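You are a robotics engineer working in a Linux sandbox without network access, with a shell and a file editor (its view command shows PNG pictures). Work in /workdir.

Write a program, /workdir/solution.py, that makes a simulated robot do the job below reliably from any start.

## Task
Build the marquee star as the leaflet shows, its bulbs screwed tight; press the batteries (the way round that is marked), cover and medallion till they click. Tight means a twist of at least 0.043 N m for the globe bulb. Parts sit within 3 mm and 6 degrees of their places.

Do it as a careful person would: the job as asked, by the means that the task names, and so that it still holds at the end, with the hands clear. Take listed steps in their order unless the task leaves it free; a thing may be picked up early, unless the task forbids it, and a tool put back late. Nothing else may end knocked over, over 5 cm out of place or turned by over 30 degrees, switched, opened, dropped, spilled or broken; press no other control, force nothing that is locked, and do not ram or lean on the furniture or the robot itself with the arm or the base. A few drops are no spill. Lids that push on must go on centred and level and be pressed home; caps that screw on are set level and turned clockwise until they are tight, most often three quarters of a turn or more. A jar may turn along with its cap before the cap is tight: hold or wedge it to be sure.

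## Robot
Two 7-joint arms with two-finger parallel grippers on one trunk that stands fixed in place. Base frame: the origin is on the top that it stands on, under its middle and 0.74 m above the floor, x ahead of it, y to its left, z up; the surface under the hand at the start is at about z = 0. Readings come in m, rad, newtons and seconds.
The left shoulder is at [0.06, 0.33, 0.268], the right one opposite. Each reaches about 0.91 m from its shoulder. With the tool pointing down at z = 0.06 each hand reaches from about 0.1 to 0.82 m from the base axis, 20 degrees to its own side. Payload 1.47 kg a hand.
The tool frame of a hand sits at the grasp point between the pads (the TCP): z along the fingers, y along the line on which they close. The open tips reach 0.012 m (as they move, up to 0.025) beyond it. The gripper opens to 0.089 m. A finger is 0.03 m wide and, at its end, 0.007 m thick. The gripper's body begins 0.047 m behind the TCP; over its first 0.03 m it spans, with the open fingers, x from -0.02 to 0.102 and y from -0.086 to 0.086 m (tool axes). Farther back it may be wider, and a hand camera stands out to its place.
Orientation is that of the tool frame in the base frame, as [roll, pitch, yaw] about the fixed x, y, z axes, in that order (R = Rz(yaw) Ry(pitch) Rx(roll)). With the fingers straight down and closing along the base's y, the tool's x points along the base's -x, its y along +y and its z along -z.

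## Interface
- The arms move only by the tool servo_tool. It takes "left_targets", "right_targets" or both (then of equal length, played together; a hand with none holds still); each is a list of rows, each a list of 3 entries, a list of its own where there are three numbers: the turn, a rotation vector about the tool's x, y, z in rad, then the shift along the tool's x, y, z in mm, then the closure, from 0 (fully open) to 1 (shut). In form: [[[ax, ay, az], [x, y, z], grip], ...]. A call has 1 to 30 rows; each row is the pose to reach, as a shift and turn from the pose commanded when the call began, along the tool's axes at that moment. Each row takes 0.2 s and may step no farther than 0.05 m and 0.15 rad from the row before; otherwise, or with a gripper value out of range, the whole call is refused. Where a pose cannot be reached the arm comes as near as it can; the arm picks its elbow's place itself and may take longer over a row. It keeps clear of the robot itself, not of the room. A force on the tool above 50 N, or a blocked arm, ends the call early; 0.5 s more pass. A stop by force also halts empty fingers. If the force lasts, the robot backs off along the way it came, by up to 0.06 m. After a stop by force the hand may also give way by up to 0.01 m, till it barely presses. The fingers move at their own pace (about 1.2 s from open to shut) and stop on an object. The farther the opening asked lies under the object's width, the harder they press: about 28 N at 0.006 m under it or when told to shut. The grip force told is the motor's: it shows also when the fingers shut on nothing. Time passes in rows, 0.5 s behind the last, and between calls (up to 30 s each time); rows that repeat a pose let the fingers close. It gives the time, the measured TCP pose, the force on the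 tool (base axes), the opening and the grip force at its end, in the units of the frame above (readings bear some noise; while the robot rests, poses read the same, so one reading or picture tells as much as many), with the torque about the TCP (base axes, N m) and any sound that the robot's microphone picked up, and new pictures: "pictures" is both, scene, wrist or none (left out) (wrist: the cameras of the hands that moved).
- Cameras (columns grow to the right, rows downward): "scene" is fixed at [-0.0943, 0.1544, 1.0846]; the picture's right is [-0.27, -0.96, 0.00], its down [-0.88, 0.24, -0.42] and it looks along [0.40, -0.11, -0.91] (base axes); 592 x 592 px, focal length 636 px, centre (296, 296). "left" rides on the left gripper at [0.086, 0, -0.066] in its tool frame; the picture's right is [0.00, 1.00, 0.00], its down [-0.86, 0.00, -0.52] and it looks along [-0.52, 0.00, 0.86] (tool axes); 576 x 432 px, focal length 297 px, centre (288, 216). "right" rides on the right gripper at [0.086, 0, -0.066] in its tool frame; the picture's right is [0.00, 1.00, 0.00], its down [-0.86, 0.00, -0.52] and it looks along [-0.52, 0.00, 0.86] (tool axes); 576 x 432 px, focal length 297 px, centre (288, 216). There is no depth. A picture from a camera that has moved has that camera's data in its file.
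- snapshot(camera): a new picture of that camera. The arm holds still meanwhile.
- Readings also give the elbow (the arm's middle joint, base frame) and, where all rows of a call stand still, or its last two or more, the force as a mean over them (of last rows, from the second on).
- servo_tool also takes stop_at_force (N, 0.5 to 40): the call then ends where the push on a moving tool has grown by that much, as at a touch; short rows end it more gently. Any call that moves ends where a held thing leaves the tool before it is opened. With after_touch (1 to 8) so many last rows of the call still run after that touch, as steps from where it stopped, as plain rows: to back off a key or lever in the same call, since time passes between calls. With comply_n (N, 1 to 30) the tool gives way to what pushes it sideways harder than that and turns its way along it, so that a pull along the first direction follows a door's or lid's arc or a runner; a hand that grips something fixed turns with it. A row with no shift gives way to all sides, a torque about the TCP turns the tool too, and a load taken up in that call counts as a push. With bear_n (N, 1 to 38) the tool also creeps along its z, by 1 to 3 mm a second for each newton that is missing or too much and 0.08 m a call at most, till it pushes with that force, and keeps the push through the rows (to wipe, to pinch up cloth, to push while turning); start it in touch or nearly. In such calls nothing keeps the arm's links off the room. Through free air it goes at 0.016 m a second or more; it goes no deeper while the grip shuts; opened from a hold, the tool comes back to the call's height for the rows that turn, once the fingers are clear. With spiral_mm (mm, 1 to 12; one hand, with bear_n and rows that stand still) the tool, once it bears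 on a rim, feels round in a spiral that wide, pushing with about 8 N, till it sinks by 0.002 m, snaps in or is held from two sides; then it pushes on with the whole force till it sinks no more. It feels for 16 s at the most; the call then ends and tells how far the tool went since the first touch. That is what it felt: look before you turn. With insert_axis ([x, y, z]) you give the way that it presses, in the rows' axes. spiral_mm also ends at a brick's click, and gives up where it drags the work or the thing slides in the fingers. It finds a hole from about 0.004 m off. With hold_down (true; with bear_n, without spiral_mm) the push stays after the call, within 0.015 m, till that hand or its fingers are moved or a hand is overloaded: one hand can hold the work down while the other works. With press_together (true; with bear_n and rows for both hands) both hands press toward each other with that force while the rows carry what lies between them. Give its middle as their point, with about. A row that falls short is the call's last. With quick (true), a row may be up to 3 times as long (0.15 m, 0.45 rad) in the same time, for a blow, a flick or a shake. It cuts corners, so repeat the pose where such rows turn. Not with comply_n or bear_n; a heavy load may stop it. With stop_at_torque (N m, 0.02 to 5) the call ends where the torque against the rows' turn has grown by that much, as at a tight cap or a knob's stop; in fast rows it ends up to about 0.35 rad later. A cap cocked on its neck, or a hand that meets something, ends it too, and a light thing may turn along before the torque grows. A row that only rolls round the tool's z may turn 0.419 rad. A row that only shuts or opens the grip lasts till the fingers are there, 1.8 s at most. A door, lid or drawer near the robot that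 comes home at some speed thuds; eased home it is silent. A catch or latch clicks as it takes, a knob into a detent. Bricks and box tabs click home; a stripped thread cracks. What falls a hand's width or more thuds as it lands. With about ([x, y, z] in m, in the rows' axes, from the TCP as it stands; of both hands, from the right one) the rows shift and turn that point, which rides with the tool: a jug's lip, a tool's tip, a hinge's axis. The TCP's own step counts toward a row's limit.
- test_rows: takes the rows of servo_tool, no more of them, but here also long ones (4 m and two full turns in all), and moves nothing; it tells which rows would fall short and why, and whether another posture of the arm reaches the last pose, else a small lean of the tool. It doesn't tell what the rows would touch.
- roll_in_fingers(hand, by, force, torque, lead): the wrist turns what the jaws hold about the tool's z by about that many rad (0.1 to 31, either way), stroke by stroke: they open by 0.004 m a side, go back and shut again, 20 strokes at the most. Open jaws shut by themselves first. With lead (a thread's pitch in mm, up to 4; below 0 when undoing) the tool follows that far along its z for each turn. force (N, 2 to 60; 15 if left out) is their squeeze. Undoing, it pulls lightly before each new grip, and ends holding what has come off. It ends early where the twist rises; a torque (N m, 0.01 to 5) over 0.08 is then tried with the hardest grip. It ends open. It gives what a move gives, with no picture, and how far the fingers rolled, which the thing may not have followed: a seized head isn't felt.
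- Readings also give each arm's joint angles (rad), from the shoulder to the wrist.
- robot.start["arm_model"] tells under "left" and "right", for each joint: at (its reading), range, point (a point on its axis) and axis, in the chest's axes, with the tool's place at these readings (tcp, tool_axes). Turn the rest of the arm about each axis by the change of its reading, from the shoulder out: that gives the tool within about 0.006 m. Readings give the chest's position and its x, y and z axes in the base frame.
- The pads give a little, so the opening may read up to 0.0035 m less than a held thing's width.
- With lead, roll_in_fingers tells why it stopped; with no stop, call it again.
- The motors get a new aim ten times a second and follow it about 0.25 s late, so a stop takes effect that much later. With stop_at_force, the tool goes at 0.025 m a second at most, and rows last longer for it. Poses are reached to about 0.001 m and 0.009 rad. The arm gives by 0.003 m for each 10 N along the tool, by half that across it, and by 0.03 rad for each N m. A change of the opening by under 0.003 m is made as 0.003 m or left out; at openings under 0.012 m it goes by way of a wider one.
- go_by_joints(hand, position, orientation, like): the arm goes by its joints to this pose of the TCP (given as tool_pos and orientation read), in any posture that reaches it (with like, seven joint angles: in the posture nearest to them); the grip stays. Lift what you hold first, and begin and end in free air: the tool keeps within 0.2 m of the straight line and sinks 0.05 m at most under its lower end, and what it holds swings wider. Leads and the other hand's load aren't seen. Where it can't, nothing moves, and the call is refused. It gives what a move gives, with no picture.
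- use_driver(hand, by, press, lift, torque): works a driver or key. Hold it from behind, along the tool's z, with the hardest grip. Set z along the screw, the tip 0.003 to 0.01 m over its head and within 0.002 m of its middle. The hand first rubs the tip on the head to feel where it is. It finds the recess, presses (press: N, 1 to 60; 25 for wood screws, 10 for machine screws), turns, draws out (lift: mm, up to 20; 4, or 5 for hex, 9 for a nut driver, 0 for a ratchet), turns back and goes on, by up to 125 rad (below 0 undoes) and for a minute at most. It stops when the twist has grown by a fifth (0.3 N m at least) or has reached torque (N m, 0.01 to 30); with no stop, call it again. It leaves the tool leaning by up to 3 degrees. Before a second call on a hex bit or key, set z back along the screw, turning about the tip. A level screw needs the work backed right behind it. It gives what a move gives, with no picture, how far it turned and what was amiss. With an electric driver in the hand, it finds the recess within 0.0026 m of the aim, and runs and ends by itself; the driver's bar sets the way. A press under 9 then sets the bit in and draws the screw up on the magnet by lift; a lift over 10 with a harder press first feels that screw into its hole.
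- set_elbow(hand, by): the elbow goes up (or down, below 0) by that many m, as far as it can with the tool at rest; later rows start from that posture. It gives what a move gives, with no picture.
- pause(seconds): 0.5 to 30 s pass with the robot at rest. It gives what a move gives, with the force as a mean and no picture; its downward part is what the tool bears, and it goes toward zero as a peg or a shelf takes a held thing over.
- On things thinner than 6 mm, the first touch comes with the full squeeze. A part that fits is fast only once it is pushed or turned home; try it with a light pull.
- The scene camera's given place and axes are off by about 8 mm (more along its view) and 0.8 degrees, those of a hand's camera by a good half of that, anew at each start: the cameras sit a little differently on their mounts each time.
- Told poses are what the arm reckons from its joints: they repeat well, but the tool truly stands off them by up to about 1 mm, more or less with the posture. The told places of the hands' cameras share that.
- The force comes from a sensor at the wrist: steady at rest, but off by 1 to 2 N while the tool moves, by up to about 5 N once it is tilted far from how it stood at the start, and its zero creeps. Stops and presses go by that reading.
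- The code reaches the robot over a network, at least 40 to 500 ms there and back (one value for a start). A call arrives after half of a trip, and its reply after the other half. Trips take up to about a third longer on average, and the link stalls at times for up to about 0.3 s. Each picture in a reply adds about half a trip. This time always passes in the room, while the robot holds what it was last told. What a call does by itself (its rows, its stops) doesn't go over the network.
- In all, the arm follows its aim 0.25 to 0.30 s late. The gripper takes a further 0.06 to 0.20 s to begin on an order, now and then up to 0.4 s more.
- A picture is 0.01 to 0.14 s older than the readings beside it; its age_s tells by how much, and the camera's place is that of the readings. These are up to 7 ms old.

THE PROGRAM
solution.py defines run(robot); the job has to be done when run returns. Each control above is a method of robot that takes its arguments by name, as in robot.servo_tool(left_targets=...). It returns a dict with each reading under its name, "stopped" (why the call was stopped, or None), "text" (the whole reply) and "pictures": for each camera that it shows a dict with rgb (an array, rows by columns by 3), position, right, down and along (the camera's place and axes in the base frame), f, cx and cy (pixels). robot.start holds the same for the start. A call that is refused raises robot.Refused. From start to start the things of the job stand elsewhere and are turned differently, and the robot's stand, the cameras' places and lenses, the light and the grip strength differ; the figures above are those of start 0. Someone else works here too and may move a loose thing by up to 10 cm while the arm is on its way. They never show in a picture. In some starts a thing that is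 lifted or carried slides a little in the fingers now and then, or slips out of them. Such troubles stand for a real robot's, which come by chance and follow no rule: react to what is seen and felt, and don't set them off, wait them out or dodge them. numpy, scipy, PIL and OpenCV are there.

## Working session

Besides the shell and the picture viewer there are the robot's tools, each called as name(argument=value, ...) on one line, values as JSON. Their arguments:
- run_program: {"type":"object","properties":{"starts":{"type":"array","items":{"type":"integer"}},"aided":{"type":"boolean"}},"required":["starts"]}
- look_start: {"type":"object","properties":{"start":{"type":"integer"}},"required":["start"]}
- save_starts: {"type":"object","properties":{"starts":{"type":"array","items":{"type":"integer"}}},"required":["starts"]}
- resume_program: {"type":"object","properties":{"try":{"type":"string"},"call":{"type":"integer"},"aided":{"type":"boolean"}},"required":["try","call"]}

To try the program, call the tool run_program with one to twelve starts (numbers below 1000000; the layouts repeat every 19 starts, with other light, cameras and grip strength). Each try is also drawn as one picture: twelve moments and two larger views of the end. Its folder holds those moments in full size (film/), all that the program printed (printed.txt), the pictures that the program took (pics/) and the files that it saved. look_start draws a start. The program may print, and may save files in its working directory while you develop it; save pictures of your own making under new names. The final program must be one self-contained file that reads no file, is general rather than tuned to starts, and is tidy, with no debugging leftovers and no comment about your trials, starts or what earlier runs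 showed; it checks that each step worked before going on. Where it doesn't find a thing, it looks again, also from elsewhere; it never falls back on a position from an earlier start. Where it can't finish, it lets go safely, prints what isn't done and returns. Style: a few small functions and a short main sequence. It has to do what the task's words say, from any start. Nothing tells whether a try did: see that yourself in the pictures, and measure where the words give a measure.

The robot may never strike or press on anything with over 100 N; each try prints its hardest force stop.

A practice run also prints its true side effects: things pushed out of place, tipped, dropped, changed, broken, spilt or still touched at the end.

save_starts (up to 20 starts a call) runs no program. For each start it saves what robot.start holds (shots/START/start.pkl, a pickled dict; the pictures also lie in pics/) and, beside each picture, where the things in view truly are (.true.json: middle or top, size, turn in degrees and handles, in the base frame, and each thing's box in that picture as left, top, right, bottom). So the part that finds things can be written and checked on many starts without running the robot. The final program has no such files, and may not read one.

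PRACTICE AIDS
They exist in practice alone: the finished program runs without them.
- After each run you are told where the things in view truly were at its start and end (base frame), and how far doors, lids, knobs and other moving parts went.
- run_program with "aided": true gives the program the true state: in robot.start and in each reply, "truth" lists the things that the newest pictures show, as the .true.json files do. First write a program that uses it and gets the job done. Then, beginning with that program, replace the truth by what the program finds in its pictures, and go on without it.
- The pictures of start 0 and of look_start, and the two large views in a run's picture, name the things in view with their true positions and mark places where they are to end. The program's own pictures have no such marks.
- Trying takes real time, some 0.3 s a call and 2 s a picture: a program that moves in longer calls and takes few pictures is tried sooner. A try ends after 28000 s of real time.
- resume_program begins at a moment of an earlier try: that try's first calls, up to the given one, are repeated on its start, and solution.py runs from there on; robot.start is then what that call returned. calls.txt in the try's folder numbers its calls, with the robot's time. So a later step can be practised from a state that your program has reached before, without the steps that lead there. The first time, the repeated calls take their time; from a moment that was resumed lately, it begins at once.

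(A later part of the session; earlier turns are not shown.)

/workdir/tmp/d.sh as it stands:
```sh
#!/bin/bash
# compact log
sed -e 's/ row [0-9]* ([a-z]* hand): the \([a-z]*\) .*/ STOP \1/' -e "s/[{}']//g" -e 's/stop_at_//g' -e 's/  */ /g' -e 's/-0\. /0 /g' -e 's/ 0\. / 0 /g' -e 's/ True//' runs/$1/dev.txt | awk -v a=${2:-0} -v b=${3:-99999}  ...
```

```bash
cd /workdir && cat src/g_handling.py
```

```text
# ---------------------------------------------------------------- picking and placing

HOVER = 0.07
EASY = 3.5              # the cost up to which a grip and its seat leave the arm ample room
LYING = turn(y=1.97)    # a bulb at rest on its globe and its tip


def standing(thing):
    return slant(thing.pose) < 0.45


def grips(thing):
    """Tool poses that grip the thing."""
    kind, stem = thing.kind, thing.pose[:3, 2]
    if kind is BULB:
        depth = shift(z=-kind.tips - fingertip(kind.width))
        if standing(thing):
            return combine(aimed(frame(spot(thing.pose)) @ DOWN, stem), turn(z=around(12)), depth)
        yaws = np.array([0, .26, -.26, .52, -.52, .8, -.8, 1.57, -1.57, 2.35, -2.35, 2.75, -2.75, np.pi])
        tilts = np.array([-.25, 0, .25, .5, .65, .8, .95, 1.1])
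        return combine(frame(spot(thing.pose)), turn(z=np.arctan2(-stem[1], -stem[0]) + yaws),
                       shift(z=0.006 * abs(np.sin(tilts))) @ turn(y=tilts), DOWN, depth)
    tilts = np.array([0, .25, -.25, .5, -.5, .7, -.7])
    lean = (shift(z=(0.015 - 0.013 * abs(tilts)) * abs(np.sin(tilts))) @ turn(y=tilts) @ DOWN
            @ shift(x=0.013 * tilts, z=-fingertip(kind.width)))
    yaws = heading(thing.pose) + around({BATTERY: 2, COVER: 4}.get(kind, 12))
    along = (0, 0.007, -0.007, 0.014, -0.014) if kind is BATTERY else 0
    return combine(frame(spot(thing.pose) + (0, 0, kind.tips)), turn(z=yaws), shift(x=along), lean)


def cramped_grips(thing):
    """Many more grips, a little off centre, shallower or askew, for a thing that has little room round it."""
    poses, middle = np.resize(grips(thing), (1500, 4, 4)), shift(z=fingertip(thing.kind.width) + min(0, thing.kind.tips))
    along, deeper, roll, yaw = (np.random.default_rng(0).uniform(-1, 1, (1500, 4)) * thing.kind.leeway).T
    return poses @ middle @ turn(x=roll, z=yaw) @ shift(x=along, z=deeper) @ inv(middle)


def approach(grip, height=HOVER):
    """The tool pose that much higher than the grip, on the way in to it: midway between straight down and straight ahead."""
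    back = height / (1 + np.cos(slant(grip)))
    return shift(z=back) @ grip @ shift(z=-back)


def seat_costs(world, arm, thing, tools):
    return rate(world, arm, tools, thing.kind.width + 0.008, [thing], shift(z=HOVER) @ tools) + 0.6 * slant(tools) ** 2


def best_grip(world, thing, seats, poses, opening, limit):
    """The arm, the grip and the opening that best take the thing to one of the seats; None if all cost over the limit."""
    if thing.kind is BULB:
        poses = poses[hand_clearance(poses, BULB.width + 0.004, spheres(thing.solid()[2:]), np.zeros((0, 4))) > 0.001]
    if thing.kind is BULB and slant(seats[0]) < 0.45:      # to find a hole, the camera has to see the stem
        poses = poses[unit(spot(poses @ CAMERA) - spot(thing.pose)) @ thing.pose[:3, 2] > -0.75]
    if thing.kind is COVER and spot(seats)[0, 2] > 0.005:  # in the shell there is room for fingers only at its skirts
        poses = poses[abs(poses[:, :3, 1] @ thing.pose[:3, 1]) > 0.5]
    tools = (seats @ inv(thing.pose))[None] @ poses[:, None]
    least, options = slant(tools).min(1, initial=np.pi), []
    for arm in world.arms:
        costs = rate(world, arm, poses, opening, [thing], approach(poses)) + 0.5 * ~arm.is_at(approach(poses))
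        costs += 20 * norm((spot(poses) - spot(thing.pose))[:, :2], axis=1)
        options += [(costs[i] + 0.7 * least[i] + 1.2 * least[i] ** 2, costs[i], arm, i) for i in np.flatnonzero(costs < limit)]
    found = []
    for bound, cost, arm, index in sorted(options, key=lambda option: option[0])[:150]:
        if len(found) == 8 or bound > limit or any(total < bound + 0.2 for total, _ in found):
            break
        cost += seat_costs(world, arm, thing, tools[index]).min()
        if cost < limit:
            found.append((cost, (arm, poses[index], opening)))
    return min(found, key=lambda entry: entry[0])[1] if found else None


def choose(world, thing, seats, limit):
    choice = best_grip(world, thing, seats, grips(thing), thing.kind.width + 0.014, limit)
    if choice or limit <= EASY:
        return choice
    return best_grip(world, thing, seats, cramped_grips(thing), thing.kind.width + 0.009, limit)


def close_on(world, arm, thing, grip):
    """Goes straight in to the grip and shuts the fingers if the thing is still there; else comes back out."""
    opening, expected = arm.opening, thing.pose
    arm.reach(approach(grip, 0.045))
    blocked = arm.move(grip, pace=0.005, stop_at_force=4)
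    if recognise(world, thing, world.look(arm)) and not thing.has_left(expected) and not blocked:
        arm.set_opening(0)
        if abs(arm.width - thing.kind.width) < 0.003:
            hold = inv(arm.pose) @ thing.pose
            arm.load, arm.clicked, world.other(arm).clicked = thing, False, False
            arm.gripped = arm.hold = shift(y=-hold[1, 3]) @ hold
            return True
        arm.set_opening(opening)
    arm.reach(approach(grip))
    return False


def grasp(world, thing, seats, limit=np.inf):
    """Grips the thing so that it can go on to one of the seats; returns the arm, or None if there is no such grip."""
    seen = False
    for _ in range(12):
        choice = choose(world, thing, seats, limit)
        if choice is None:
            break
        arm, grip, opening, expected = *choice, thing.pose
        ready = seen and arm.is_at(approach(grip))
        arm.set_opening(opening)
        if travel(world, arm, approach(grip), grip):
            if ready and close_on(world, arm, thing, grip):
                return arm
            locate(world, arm, thing)
            seen = True
            if ready and not thing.has_left(expected):
                arm.barred.append(grip)
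    return None


def lift(arm):
    """Lifts the load clear: straight out of a hole, else back the way that the hand came."""
    start = arm.aim
    arm.reach(shift(z=0.012) @ start, pace=0.004, stop_at_force=8)
    arm.reach(approach(start))


def line_up(world, arm, base, seats):
    """Brings the load just over the best of the seats, which are given in the base's frame; returns that seat.

    The load may hide the base there; then the hand looks at the base from aside once.
    """
    located = False
    for _ in range(6):
        tools = base.pose @ seats @ inv(arm.hold)
        costs = seat_costs(world, arm, arm.load, tools) + 0.5 * ~arm.is_at(shift(z=HOVER) @ tools)
        seat = seats[travel_to_best(world, arm, tools, costs, HOVER)]
        if not recognise(world, base, world.look(arm)) and not located:
            locate(world, arm, base)
        located, tool = True, base.pose @ seat @ inv(arm.hold)
        if arm.is_at(shift(z=HOVER) @ tool):
            arm.reach(shift(z=HOVER) @ tool)
            arm.reach(shift(z=0.02) @ tool, pace=0.005, stop_at_force=4)
            recognise(world, base, world.look(arm))
            if apart(tool, base.pose @ seat @ inv(arm.hold), 0.06) < 0.006:
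                return seat
            arm.reach(shift(z=HOVER) @ tool)
    raise Setback(f"can't line the {arm.load.kind.name} up")


def lower(arm, pose):
    """Lowers the load onto the pose until it touches; returns how high over it that was."""
    tool = pose @ inv(arm.hold) @ inv(arm.pose) @ arm.aim
    if not arm.move(shift(z=0.015) @ tool, pace=0.005, stop_at_force=3):
        arm.move(shift(z=-0.007) @ tool, pace=0.0015, stop_at_force=3)
    arm.check_load()
    arm.load.pose = arm.pose @ arm.hold
    return spot(arm.load.pose)[2] - spot(pose)[2]


def feel_in(arm):
    """Bears on the load where it has touched and feels round until it slides in; returns how far it sank."""
    start = arm.pose
    arm.play(np.tile(arm.aim, (5, 1, 1)), bear_n=8, spiral_mm=2.5, insert_axis=list(-arm.aim[2, :3]))
    arm.check_load()
    arm.aim, arm.load.pose = arm.pose, arm.pose @ arm.hold
    return spot(start)[2] - spot(arm.pose)[2]


def set_in(world, arm, base, seats, slack):
    """Sets the load into one of the seats; a touch more than the slack over it, or none, means that it has missed.

    After a miss it tries a little to each side or, with the snug medallion, feels round; and then it looks again.
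    """
    snug = arm.load.kind is MEDALLION
    for _ in range(4):
        seat = line_up(world, arm, base, seats)
        for offset in [np.zeros(3), *ring(0.0016, 0, 5)[[0, 2, 4, 1, 3]]][:1 if snug else 6]:
            height = lower(arm, frame(offset) @ base.pose @ seat)
            if snug and height > slack:
                height -= feel_in(arm)
            if -0.0055 < height < slack:
                return seat
            arm.rise(max(0.006, 0.018 - height))
        arm.rise(HOVER - 0.018)
    raise Setback(f"the {arm.load.kind.name} does not go into its place")


def release(arm):
    thing, arm.load = arm.load, None
    if thing.kind is not BULB:
        thing.pose = level(thing.pose, spot(thing.pose)[2])
    arm.set_opening(thing.kind.width + 0.008)
    arm.rise(0.06)


def free_spots(world, thing, rests):
    """Poses on clear parts of the table, near its middle, in which the thing touches it when it is turned so."""
    points, solid = world.on_table(0.03, (0.33, 0), 0.6, 0.07), thing.kind.solid
    others = np.vstack([world.covered, *(other.solid()[:, :3] for other in world.things if other is not thing)])
    room = KDTree(others[:, :2]).query(points[:, :2])[0] - norm(solid[:, :3], axis=1).max()
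    best = np.argsort(0.06 * norm(points - (0.33, 0, 0), axis=1) - np.minimum(room, 0.04))[:6]
    heights = np.maximum(0, (solid[:, 3] - apply(rests, solid[:, :3])[..., 2]).max(-1))
    return combine(frame(points[best]), turn(z=around(8)), shift(z=heights) @ rests)


def set_down(world, arm, spots):
    tools = spots @ inv(arm.hold)
    lower(arm, spots[travel_to_best(world, arm, tools, seat_costs(world, arm, arm.load, tools), HOVER)])
    release(arm)


def shift_one(world, things, limit):
    """Moves one of the things to a better spot, a bulb with its stem lowered if it can; returns whether it moved one."""
    plans = [(thing, LYING) for thing in things if thing.kind is BULB]
    for thing, rest in plans + [(thing, frame(rotvec=rotvec(thing.pose))) for thing in things if not standing(thing)]:
        spots = free_spots(world, thing, rest)
        arm = grasp(world, thing, spots, limit)
        if arm:
            lift(arm)
            set_down(world, arm, spots)
            return True
    return False


def fetch(world, things, seats):
    """Picks up one of the things for one of the seats; one that lies awkwardly, by way of a better spot."""
    if not things:
        raise Setback("a part is missing")
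    lying = things[0].kind is BULB and not standing(things[0])
    for limit in (EASY, 1.6 * EASY) * lying + (np.inf,) * 3:
        for thing in things:
            arm = grasp(world, thing, seats, limit)
            if arm:
                lift(arm)
                return arm
        if not shift_one(world, things, limit) and limit > 2 * EASY:
            for thing in things:
                with suppress(Setback):
                    inspect(world, thing)
    world.forget_barred()
    raise Setback(f"no hand can take the {things[0].kind.name} to its place")
```

```bash
cd /workdir && grep -n "def err" -A14 dev/lib.py dev/replay.py | head -40; grep -n "def fmt" -A3 dev/*.py | head; cat dev/rec.py; cat tmp/s.sh
```

```text
dev/replay.py:3:def err(truth,kind,pose):
dev/replay.py-4-    """(xy error mm, z error mm, yaw error deg) against the nearest true thing"""
dev/replay.py-5-    c=[t for t in truth if t['name']==NAMES[kind.name]]
dev/replay.py-6-    if not c: return (np.nan,)*3
dev/replay.py-7-    poses=pose@FIFTHS@shift(x=0.012) if kind is FACE else pose[None]
dev/replay.py-8-    P=spot(poses@frame(MID.get(kind.name,(0,0,0))))
dev/replay.py-9-    D=cdist(P[:,:2],np.array([t['centre'][:2] for t in c])); i,j=np.unravel_index(D.argmin(),D.shape); t=c[j]
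dev/replay.py-10-    h=np.degrees(heading(pose))
dev/replay.py-11-    wrap=lambda a,m:(a+m/2)%m-m/2
dev/replay.py-12-    if kind is BULB: y=wrap(np.degrees(np.arctan2(pose[1,2],pose[0,2]))-t['yaw']-180,360) if t['tilt']>10 else 0; return 1000*D[i,j],1000*(P[i,2]-t['centre'][2]),y,np.degrees(slant(pose))-t['tilt']
dev/replay.py-13-    y={'shell':wrap(h-t['yaw']-90,360),'face':wrap(h-t['yaw']-90,72),'holder':wrap(h-t['yaw'],360),'cover':wrap(h-t['yaw'],180),'medallion':0,'leaflet':wrap(h-t['yaw']-90,360),'battery rest':wrap(h-t['yaw'],180)}.get(kind.name,wrap(h-t['yaw'],360))
dev/replay.py-14-    return 1000*D[i,j],1000*(P[i,2]-t['centre'][2]),y
dev/replay.py-15-def fmt(e): return '/'.join('%.0f'%x for x in e)
dev/replay.py-16-class Replay:
dev/replay.py-17-    class Refused(Exception): pass
dev/replay.py:15:def fmt(e): return '/'.join('%.0f'%x for x in e)
dev/replay.py-16-class Replay:
dev/replay.py-17-    class Refused(Exception): pass
dev/replay.py-18-    def __init__(s,run):
import pickle as _pk, time as _tm
class Recorder:
    """dev only: logs every call and reply"""
    def __init__(s,robot):
        s._r=robot; s.start=robot.start; s.Refused=robot.Refused; s.n=0; s.f=open('log.pkl','wb'); s.t0=_tm.time(); s.wait=0
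        _pk.dump(('start',{},robot.start),s.f)
    def __getattr__(s,name):
        fn=getattr(s._r,name)
        def call(**kw):
            t=_tm.time()
            try: r=fn(**kw)
            except s.Refused as e:
                _pk.dump((name,kw,str(e)),s.f); s.f.flush(); raise
            s.wait+=_tm.time()-t; s.n+=1
            _pk.dump((name,kw,r),s.f); s.f.flush()
            return r
        return call
def read_log(path):
    out=[]
    with open(path,'rb') as f:
        while True:
            try: out.append(_pk.load(f))
            except EOFError: return out
#!/bin/bash
# outline of a run: steps, setbacks
bash /workdir/tmp/d.sh $1 $2 $3 | grep -E "SETBACK|parts|MOUNTED|shift_one|put_away|NO GRIP|NO TRAVEL|CRASH|False sup" | sed -e 's/leaflet[^;]*; //' -e 's/battery rest[^;]*; //' | awk '{k=$3$4$5; if(k==p){c++}else{if(c)print "   x" c+1; c=0; print}; p=k}' | cut -c1-${4:-150}
```

```bash
cd /workdir && cat src/f_world.py src/e_plan.py
```

```text
# ---------------------------------------------------------------- finding things

NEEDED = ((FACE, 1), (HOLDER, 1), (REST, 1), (BATTERY, 2), (COVER, 1), (MEDALLION, 1), (BULB, 5))
SURVEY = ((0.54, 0.15, 1.6, 0.13), (0.47, 0.16, 1.7, 0.6), (0.42, 0.28, 2.3, 0.6), (0.18, 0.15, -1.3, 0.4))
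SECOND_LOOK = ((0.3, 0.08, -0.9, 0.0), (0.43, 0.1, 0.0, 0.3), (0.34, 0.26, 1.4, 0.45))


class World:
    """The arms and what is known to lie around them."""

    def __init__(self, robot):
        self.robot, self.arms = robot, [Arm(robot, "left"), Arm(robot, "right")]
        self.things, self.table, self.covered, self.shell = [], None, None, None
        self.bounds, self.random = np.array([[0, 0, -1, -0.29]]), np.random.default_rng(0)

    def other(self, arm):
        return self.arms[1 - self.arms.index(arm)]

    def clicked(self):
        return any(arm.clicked for arm in self.arms)

    def forget_barred(self):
        for arm in self.arms:
            arm.barred.clear()

    def all(self, kind):
        return [thing for thing in self.things if thing.kind is kind]

    def obstacles(self, arm, ignore=(), parked=False):
        """Spheres to keep clear of, each with a margin: the robot won't go close to itself."""
        other = self.other(arm)
        robot = np.vstack([POST, arm.pedestal, other.body(PARKED if parked else other.joints)])
        things = [spheres(thing.solid()) for thing in self.things if thing not in (arm.load, *ignore)]
        return np.vstack([spheres(robot, 0.02), *things])

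    def on_table(self, step, centre=(0.4, 0), radius=1.0, margin=0.0):
        points = grid(*(middle + np.arange(-radius, radius, step) for middle in centre[:2]), 0)
        return points[(points[:, :2] @ self.table[:, :2].T + self.table[:, 2]).max(1) < -margin]

    def places(self, kind, centre=(0.4, 0), radius=1.1):
        """Where a loose thing may have its origin: on the table, on flat things or in a seat."""
        points = self.on_table(kind.step, centre, radius, 0.05 if kind is LEAFLET else -0.02)
        if kind not in (LEAFLET, SHELL, HOLDER, REST, FACE):
            flat = [thing.solid() for thing in self.things if thing.kind in (HOLDER, REST)]
            flat += [Thing(FACE, self.shell.pose @ seat).solid() for seat in self.shell.seats(FACE)]
            for solid in flat:
                gaps, nearest = KDTree(solid[:, :2]).query(points[:, :2], distance_upper_bound=0.007)
                points[np.isfinite(gaps), 2] = solid[nearest[np.isfinite(gaps)], 2]
        points[:, 2] += kind.height
        if kind is BULB:
            points = np.vstack([points, *(spot(holder.pose @ STANDS) for holder in self.all(HOLDER))])
        if kind in SEATS:
            points = np.vstack([points, spot(self.shell.pose @ SEATS[kind])])
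        return points[norm(points[:, :2] - centre[:2], axis=1) < radius]

    def stance(self, globe):
        """The direction of the stem if a bulb with its globe there stands in the holder or in a socket."""
        seats = np.vstack([self.shell.pose @ SEATS[BULB], *(holder.pose @ STANDS for holder in self.all(HOLDER))])
        offsets = spot(seats) - globe
        for offset in offsets[(norm(offsets[:, :2], axis=1) < 0.014) & (abs(offsets[:, 2] + 0.001) < 0.007)]:
            return unit(np.append(offset[:2] * ramp(norm(offset[:2]), 0.0015, 0.003), -0.028))
        return None

    def taken(self, kind, but=None):
        """The origins of the known things of a kind, loose or mounted."""
        return np.array([(9, 9, 9), *(spot(thing.pose) for thing in self.all(kind) if thing is not but),
                         *(spot(self.shell.pose @ seat) for seat in self.shell.seats(kind))])

    def mask(self, view):
        trunks = [arm.body(arm.joints)[:len(arm.pedestal) + UPPER_ARM] for arm in self.arms]
        view.hide_spheres(np.vstack([POST, *trunks]) - (0, 0, 0, 0.002))
        for leaflet in self.all(LEAFLET):
            view.hide(leaflet.solid()[:, :3])
        return view

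    def look(self, arm):
        """A new picture. What the hand holds is measured in it and then masked."""
        view = View(self.robot.snapshot(camera=arm.name)["pictures"][arm.name], arm)
        if arm.load:
            measure_hold(arm, view)
            view.hide_spheres(arm.load.solid() + (0, 0, 0, 0.005))
        return self.mask(view)


def measure_hold(arm, view):
    """Finds how the load sits between the fingers now; it may have slid or swung since it was gripped."""
    arm.check_load()
    kind, pose = arm.load.kind, arm.pose @ arm.gripped
    shape, spread = GLOBE_ALONE if kind is BULB else kind, (0.002, 0.0004, 0.002, 0.006, 0.06, 0.04)
    pose, support = refine([view], shape, pose, spread, arm.pose)
    if support < 0.8:
        spread = np.array([0.003, 0.0005, 0.004, 0.03, 0.08, 0.08]) * ((1, 1, 1, 0, 0, 0) if kind is BULB else 1)
        starts = nudged(arm.pose @ arm.hold, arm.pose, np.random.default_rng(0).normal(size=(40, 6)) * spread)
        fits = [refine([view], shape, start, spread, arm.pose, (12, 8, 5, 3, 2, 2)) for start in starts]
        slid, better = max(fits, key=lambda fit: fit[1] - 20 * apart(pose, fit[0]))
        if better > support + 0.1:
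            pose, support, arm.gripped = slid, better, inv(arm.pose) @ slid
    if support < 0.35:
        raise Setback(f"can't make out the {kind.name} in the fingers")
    if kind is BULB:
        pose = held_stem(view, pose)
    arm.load.pose, arm.hold = pose, inv(arm.pose) @ pose


def oriented(views, thing, pose):
    """Of the poses with that outline, the one whose marks show, or else the nearest to the thing's last one."""
    twins = pose @ thing.kind.twins
    scores = np.maximum(likeness(views, thing.marks, twins), 0.55) if thing.marks else 0
    return twins[np.argmax(scores - 0.01 * norm(rotvec(inv(thing.pose) @ twins), axis=1))]


def outline(world, views, thing, pose, doubt):
    """Fits the thing's edges near the pose; returns the pose and the share of the edges that agree."""
    kind = thing.kind
    if kind is BULB:
        pose, support = refine(views, GLOBE_ALONE, pose, (doubt, doubt, 0.001, 0, 0, 0), reaches=(10, 6, 3, 2))
        stem = world.stance(spot(pose))
        if stem is None:
            lying = DIRECTIONS[abs(DIRECTIONS[:, 2]) < 0.72]
            pose = find_stem(views, pose, lying, -0.1 * abs(lying[:, 2] + 0.39) - 0.06 * norm(lying - thing.pose[:3, 2], axis=1))
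            stem = pose[:3, 2]
        return pointing(spot(pose), stem), support
    spread = (doubt, doubt, 0.0007, 0.003, 0.003, 0.1 * (kind is not MEDALLION))
    fitted, support = refine(views, kind, pose, spread, reaches=(12, 8, 5, 3, 2, 2))
    if kind is COVER and spot(pose)[2] < 0.003 and open_ends(views, fitted) < -0.015:
        fitted, support = refine(views, kind, fitted @ turn(z=np.pi / 2), spread)
    return level(fitted, spot(pose)[2]), support


def recognise(world, thing, view):
    """Finds the thing in the view, where it was or up to 0.14 m from there; returns whether it did."""
    pose, support = outline(world, [view], thing, thing.pose, 0.004)
    if support < 0.6:
        found = search([view], thing.kind, world.places(thing.kind, spot(thing.pose), 0.14), 1, world.taken(thing.kind, thing))
        for guess in (guess for guess, score in found if score > 0.5):
            other, better = outline(world, [view], thing, oriented([view], thing, guess), 0.004)
            if better > max(support, 0.7 if norm(spot(other) - spot(thing.pose)) > 0.02 else 0):
                pose, support = other, better
    if support >= 0.55:
        thing.pose = pose
    return support >= 0.55


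def locate(world, arm, thing):
    """Looks at the thing from where the hand is, then from higher up and other sides; returns the view."""
    yaw = heading(arm.pose @ DOWN)
    for height, around_by in ((0.16, 0), (0.22, 2.1), (0.22, -2.1), (None, None)):
        view = world.look(arm)
        if recognise(world, thing, view):
            return view
        if height:
            vantage(world, arm, spot(thing.pose), height, yaw + around_by)
    raise Setback(f"the {thing.kind.name} is not where it was")


def inspect(world, thing, yaw=0.0):
    """Takes a close look at the thing, a slanting one if a hand can get there; returns the view."""
    arms = sorted(world.arms, key=lambda arm: abs(norm(spot(thing.pose) - arm.chain.shoulder) - 0.5))
    for tilts, arm in product(((0, -0.3), (0.3, 0.6)), arms):
        with suppress(Setback):
            vantage(world, arm, spot(thing.pose), 0.08, heading(thing.pose) + yaw, tilts)
            return locate(world, arm, thing)
    raise Setback(f"can't get a look at the {thing.kind.name}")


def look_around(world, stations):
    views = []
    for arm, side in zip(world.arms, (1, -1)):
        for x, y, yaw, lean in stations:
            pose = viewpoint((x, side * y, 0.5), side * yaw, lean)
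            if travel(world, arm, pose, pose):
                views.append(world.look(arm))
    return views


def find_room(world, views):
    """Finds the table, the leaflet on it and the wall behind the leaflet; a leaning bound keeps clear of the wall's rail."""
    x, y = np.arange(-0.3, 1.1, 0.01), np.arange(-1, 1, 0.01)
    cells = grid(x, y, 0)
    green = share(views, "table", cells).reshape(len(y), len(x)) > 0.6
    labels = ndimage.label(ndimage.binary_opening(green, iterations=2))[0].ravel()
    top = cells[labels == np.bincount(labels)[1:].argmax() + 1]
    world.table, world.covered = ConvexHull(top[:, :2]).equations, cells[~green.ravel()]
    leaflet = search(views, LEAFLET, world.places(LEAFLET))[0][0]
    world.things = [Thing(LEAFLET, leaflet)]
    axes = (leaflet @ turn(z=np.linspace(-0.45, 0.45, 91)))[:, :3, :2]
    back = axes[np.ptp(top @ axes, axis=1).prod(1).argmin(), :, 0]
    edge = (top @ back).max()
    world.bounds = np.array([[0, 0, -2, -0.002], [-1, 0, 0, 0.36], [*back, edge + 0.025], [*back[:2], -0.12, edge - 0.031]])
    for view in views:
        world.mask(view)


def find_shell(world, views):
    found = search(views, SHELL, world.places(SHELL))
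    if not found or found[0][1] < 0.6:
        raise Setback("can't find the shell")
    world.shell = world.shell or Thing(SHELL, found[0][0])
    world.shell.pose = oriented(views, world.shell, found[0][0])
    world.things = [*world.all(LEAFLET), world.shell]


def find_parts(world, views):
    """Finds what is still loose; returns whether all of it was found."""
    world.things, complete = [*world.all(LEAFLET), world.shell], True
    for kind, count in NEEDED:
        count -= len(world.shell.seats(kind))
        found = search(views, kind, world.places(kind), count, world.taken(kind)) if count else []
        things = [Thing(kind, pose) for pose, score in found[:count] if score > 0.72]
        for thing in things:
            thing.pose = oriented(views, thing, thing.pose)
            if kind.edges:
                thing.pose = outline(world, views, thing, thing.pose, 0.003)[0]
        world.things += things
        complete &= len(things) == count
    return complete


def calibrate(world, arm):
    """Finds how the arm's camera really sits, from views of the shell's rim with the wrist turned."""
    shell, views = world.shell, []
    first = np.arctan2(*(spot(shell.pose) - arm.chain.shoulder)[1::-1])
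    for yaw, height in zip(first + np.array([0.7, 2.3, 3.9, 5.5]), (0.17, 0.11, 0.17, 0.11)):
        vantage(world, arm, spot(shell.pose @ shift(z=0.042)), height, yaw)
        views.append(world.look(arm))
    guess = settle(views, SHELL.probes, shell.pose, (0.008, 0.008, 0, 0, 0, 0.05))[0]

    def placed(change):
        return guess @ frame((*change[6:8], 0), (0, 0, change[8]))

    change, support = fit_edges(
        views, SHELL, lambda change: [inv(view.told @ frame(change[:3], change[3:6])) @ placed(change) for view in views],
        (*[0.005] * 3, *[0.012] * 3, 0.006, 0.006, 0.05), (20, 14, 10, 7, 5, 3, 2, 2))
    if support < 0.7:
        raise Setback("the views of the shell don't agree")
    arm.mount, arm.doubt = frame(change[:3], change[3:6]), 0.001
    shell.pose = oriented(views, shell, placed(change))


def survey(world, stations):
    """Finds everything anew with the hands' cameras; the first time, also calibrates them."""
    views = look_around(world, stations)
    if world.table is None:
        find_room(world, views)
    find_shell(world, views)
    for arm in reversed(world.arms):
        if arm.doubt > 0.001:
            calibrate(world, arm)
    if not find_parts(world, views) and stations == SURVEY:
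        find_parts(world, views + look_around(world, SECOND_LOOK))


# ---------------------------------------------------------------- keeping clear

def roomy(distances, obstacles):
    """Gaps to obstacles (centre, radius, margin); what lies within a margin counts only in part."""
    gaps = distances - obstacles[:, 3:4]
    return np.maximum(gaps - obstacles[:, 4:], 0.28 * gaps).min(initial=0.03)


def hand_clearance(poses, opening, obstacles, bounds):
    """The gap between the hand at each pose and the obstacles and bounds (planes)."""
    boxes = hand_boxes(opening)
    gaps = (bounds[:, 3] - apply(poses, corners(boxes).reshape(-1, 3)) @ bounds[:, :3].T).min((1, 2), initial=0.03)
    middles, halves = boxes.mean(1), (boxes[:, 1] - boxes[:, 0]) / 2
    for index, back in enumerate(inv(poses)):
        local = apply(back, obstacles[:, :3])
        local[:, 1] = abs(local[:, 1])
        near = (abs(local - (0.03, 0, -0.06)).max(1) - obstacles[:, 3] < 0.14)
        outside = norm(np.maximum(abs(local[near, None] - middles) - halves, 0), axis=2)
        gaps[index] = min(gaps[index], roomy(outside, obstacles[near]))
    return gaps


def sphere_clearance(centres, radii, obstacles, bounds):
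    """The gap between each set of spheres and the obstacles and bounds."""
    gaps = (bounds[:, 3] - centres @ bounds[:, :3].T - np.outer(radii, norm(bounds[:, :3], axis=1))).min((1, 2))
    tall = obstacles[obstacles[:, 2] + obstacles[:, 3] > (centres[..., 2] - radii).min(initial=1) - 0.05]
    return np.minimum(gaps, [roomy(cdist(tall[:, :3], group) - radii, tall) for group in centres])


def link_clearance(arm, joints, obstacles, bounds):
    return sphere_clearance(arm.chain.links(joints)[:, UPPER_ARM:], LINK_RADII[UPPER_ARM:], obstacles, bounds)


def crowding(gaps, least, ample):
    return np.where(gaps < least, np.inf, 2 * np.maximum(0, (ample - gaps) / (ample - least)) ** 2)


def posture_costs(arm, joints, obstacles, bounds):
    return arm.chain.strain(joints) + crowding(link_clearance(arm, joints, obstacles, bounds), 0.005, 0.025)


def postures(world, arm, poses):
    """The cost of the arm's best posture for each tool pose (infinite if there is none), and its joints."""
    chain, obstacles = arm.chain, world.obstacles(arm, parked=True)
    costs, best = np.full(len(poses), np.inf), np.zeros((len(poses), 7))
    for swivel, flip in ((0, 0), (0.7, 0), (-0.7, 0), (1.4, 0), (-1.4, 0), (0.7, 2.5), (-0.7, -2.5)):
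        todo = np.flatnonzero((costs > 0.4 + 0.3 * abs(flip)) & (norm(spot(poses @ shift(z=-0.247)) - chain.shoulder, axis=1) < 0.73))
        joints, reached = chain.solve(poses[todo], chain.seeds(poses[todo], swivel, flip))
        todo, joints = todo[reached], joints[reached]
        cost = posture_costs(arm, joints, obstacles, world.bounds)
        better = cost < costs[todo]
        costs[todo[better]], best[todo[better]] = cost[better], joints[better]
    return costs, best


def rate(world, arm, poses, opening, ignore=(), approach=None):
    """The cost of working at each tool pose, coming straight from the approach poses."""
    obstacles = world.obstacles(arm, ignore, parked=True)
    costs = np.where((slant(poses) > 1.2) | arm.shuns(poses), np.inf, 0.7 * slant(poses) + 0.6 * slant(poses) ** 2)
    free = np.flatnonzero(np.isfinite(costs))
    costs[free] += crowding(hand_clearance(poses[free], opening, obstacles, world.bounds), 0.001, 0.008)
    free = np.flatnonzero(np.isfinite(costs))
    strain, joints = postures(world, arm, poses[free])
    costs[free] += strain
    if approach is not None:
        free, joints = free[np.isfinite(strain)], joints[np.isfinite(strain)]
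        above, reached = arm.chain.solve(approach[free], joints)
        reached &= abs(above - joints).max(1, initial=0) < 1.0
        costs[free] += np.where(reached, posture_costs(arm, above, obstacles, world.bounds) / 2, np.inf)
        for poses_on_way in (approach[free], (approach[free] + poses[free]) / 2):
            costs[free] += crowding(hand_clearance(poses_on_way, opening, obstacles, world.bounds), 0.001, 0.008)
    return costs


def way_clearance(world, arm, joints):
    """The gap to the surroundings at each of a series of postures, with what the hand holds."""
    tools, obstacles = arm.chain.forward(joints)[0], world.obstacles(arm)
    bounds = np.vstack([world.bounds, (0, 0, -1, -0.035)])
    gaps = np.minimum(link_clearance(arm, joints, obstacles, world.bounds), hand_clearance(tools, arm.width, obstacles, bounds))
    if arm.load:
        solid = arm.load.kind.solid[::1 + len(arm.load.kind.solid) // 120]
        gaps = np.minimum(gaps, sphere_clearance(apply(tools @ arm.hold, solid[:, :3]), solid[:, 3], obstacles, bounds))
    return gaps


def is_clear(world, arm, route, least):
    """Whether the moves by the joints through these postures keep the least gap, or gain it soon after setting off."""
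    way = np.vstack([arm.joints, *(np.linspace(a, b, int(abs(b - a).max() / 0.07) + 3) for a, b in zip(route, route[1:]))])
    for part in (way[::6], way):
        gaps = way_clearance(world, arm, part)
        if (gaps < np.minimum(least, gaps[0] - 0.002 + 0.02 * abs(part - arm.joints).max(1))).any():
            return False
    return True


def plain_routes(arm, ends):
    """Ways through joint space between two postures: the direct one, then ever higher ones."""
    yield ends
    tools = arm.chain.forward(ends)[0]
    for height in (0.04, 0.08, 0.14, 0.22, 0.32):
        raised, _ = arm.chain.solve(shift(z=np.maximum(0, spot(tools)[:, 2].min() + height - spot(tools)[:, 2])) @ tools, ends)
        raised[:, 6] = ends[:, 6]
        yield [ends[0], *raised, ends[1]]
        yield [ends[0], raised[0], [raised[:, 0].mean(), *IN_FRONT[1:6], ends[:, 6].mean()], raised[1], ends[1]]


def detours(world, arm, ends, least):
    """Clear ways through random postures between each end and the open space in front.

    Only the way out may take several of them, so that the arm does not go into corners that are hard to leave.
    """
    random, ways = world.random, ([[ends[0]]], [[ends[1]]])
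    for side in (0, 1) * 80:
        way = ways[side][random.integers(len(ways[side])) * random.integers(2 - side)]
        stop = way[-1] + (IN_FRONT - way[-1]) * random.uniform(-0.2, 1.2, 7).clip(0, 1) + random.normal(0, 0.15, 7)
        stop = stop.clip(*(arm.chain.limits + (0.1, -0.1)).T)
        if is_clear(world, arm, [way[-1], stop], least):
            ways[side].append([*way, stop])
            for other in ways[1 - side][:1] + ways[1 - side][1:][-3:]:
                if is_clear(world, arm, [stop, other[-1]], least):
                    yield np.array([*way, stop, *other[::-1]][::1 - 2 * side])


def clear_routes(world, arm, goal):
    """Ways to the goal posture: first those with ample room, then narrow ones."""
    ends = np.array([arm.joints, goal])
    for least in np.minimum((0.018, 0.005), max(0, way_clearance(world, arm, ends).min() - 0.002)):
        yield from (np.array(route) for route in plain_routes(arm, ends) if is_clear(world, arm, np.array(route), least))
        yield from detours(world, arm, ends, least)


def legs(arm, start, end):
    """Splits a joint move until the tool stays near the straight line in each piece."""
    path = spot(arm.chain.forward(np.linspace(start, end, 9))[0])
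    line = np.linspace(path[0], path[-1], 9)
    if norm(path - line, axis=1).max() < 0.12 and path[:, 2].min() > line[:, 2].min() - 0.03:
        return [end] if abs(end - start).max() > 0.004 else []
    return legs(arm, start, (start + end) / 2) + legs(arm, (start + end) / 2, end)


def go_to_posture(world, arm, goal):
    """Follows a clear route, or ever higher ones where the robot refuses; returns whether the arm got there."""
    for refusals in range(6):
        found = list(islice(clear_routes(world, arm, goal), 2 * refusals + 1))
        if not found:
            return False
        way = [joints for start, end in zip(found[-1], found[-1][1:]) for joints in legs(arm, start, end)]
        if all(arm.swing(joints) or refusals > 2 and arm.trace(joints) for joints in way):
            return True
    return False


def park(world, arm):
    goal = np.append(PARKED[:6], np.clip(arm.joints[6], -2.5, 2.5))
    if abs(arm.body(arm.joints) - arm.body(goal)).max() > 0.025 and not go_to_posture(world, arm, goal):
        raise Setback(f"can't get the {arm.name} arm out of the way")


def travel(world, arm, pose, working):
    """Takes the tool to the pose, in a posture that gets straight on to the working pose; returns whether it could."""
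    costs, joints = postures(world, arm, working[None])
    joints, reached = arm.chain.solve(pose[None], joints)
    if np.isfinite(costs[0]) and reached[0] and not arm.shuns(working):
        park(world, world.other(arm))
        arm.barred.append(working)
        if go_to_posture(world, arm, joints[0]) and arm.can_follow(between(arm.aim, working, 6)):
            arm.barred.pop()
            return True
    return False


def travel_to_best(world, arm, poses, costs, height=0.0):
    """Takes the tool that high over the cheapest pose that it can get to; returns that pose's number."""
    for index in np.argsort(costs)[:np.isfinite(costs).sum()][:20]:
        if travel(world, arm, shift(z=height) @ poses[index], poses[index]):
            return index
    raise Setback(f"the {arm.name} arm can't get there")


def viewpoint(camera, yaw, lean):
    """The tool pose that puts its camera there, looking down and leaning toward the yaw."""
    return frame(camera) @ turn(z=yaw) @ turn(y=-lean) @ DOWN @ inv(CAMERA)


def vantage(world, arm, target, height, yaw, tilts=(0, 0.3, -0.3, 0.6)):
    """Takes the hand to where it looks at the target from that high, as near to the yaw and upright as it can."""
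    yaws = np.array([0, 0.5, -0.5, 1, -1, 2, -2, 3])
    poses = combine(frame(target), turn(z=yaw + yaws), turn(y=tilts), DOWN, shift(z=-height))
    costs = rate(world, arm, poses, FULL_OPENING + 0.02) + np.repeat(abs(yaws), len(tilts))
    travel_to_best(world, arm, poses, costs)
```

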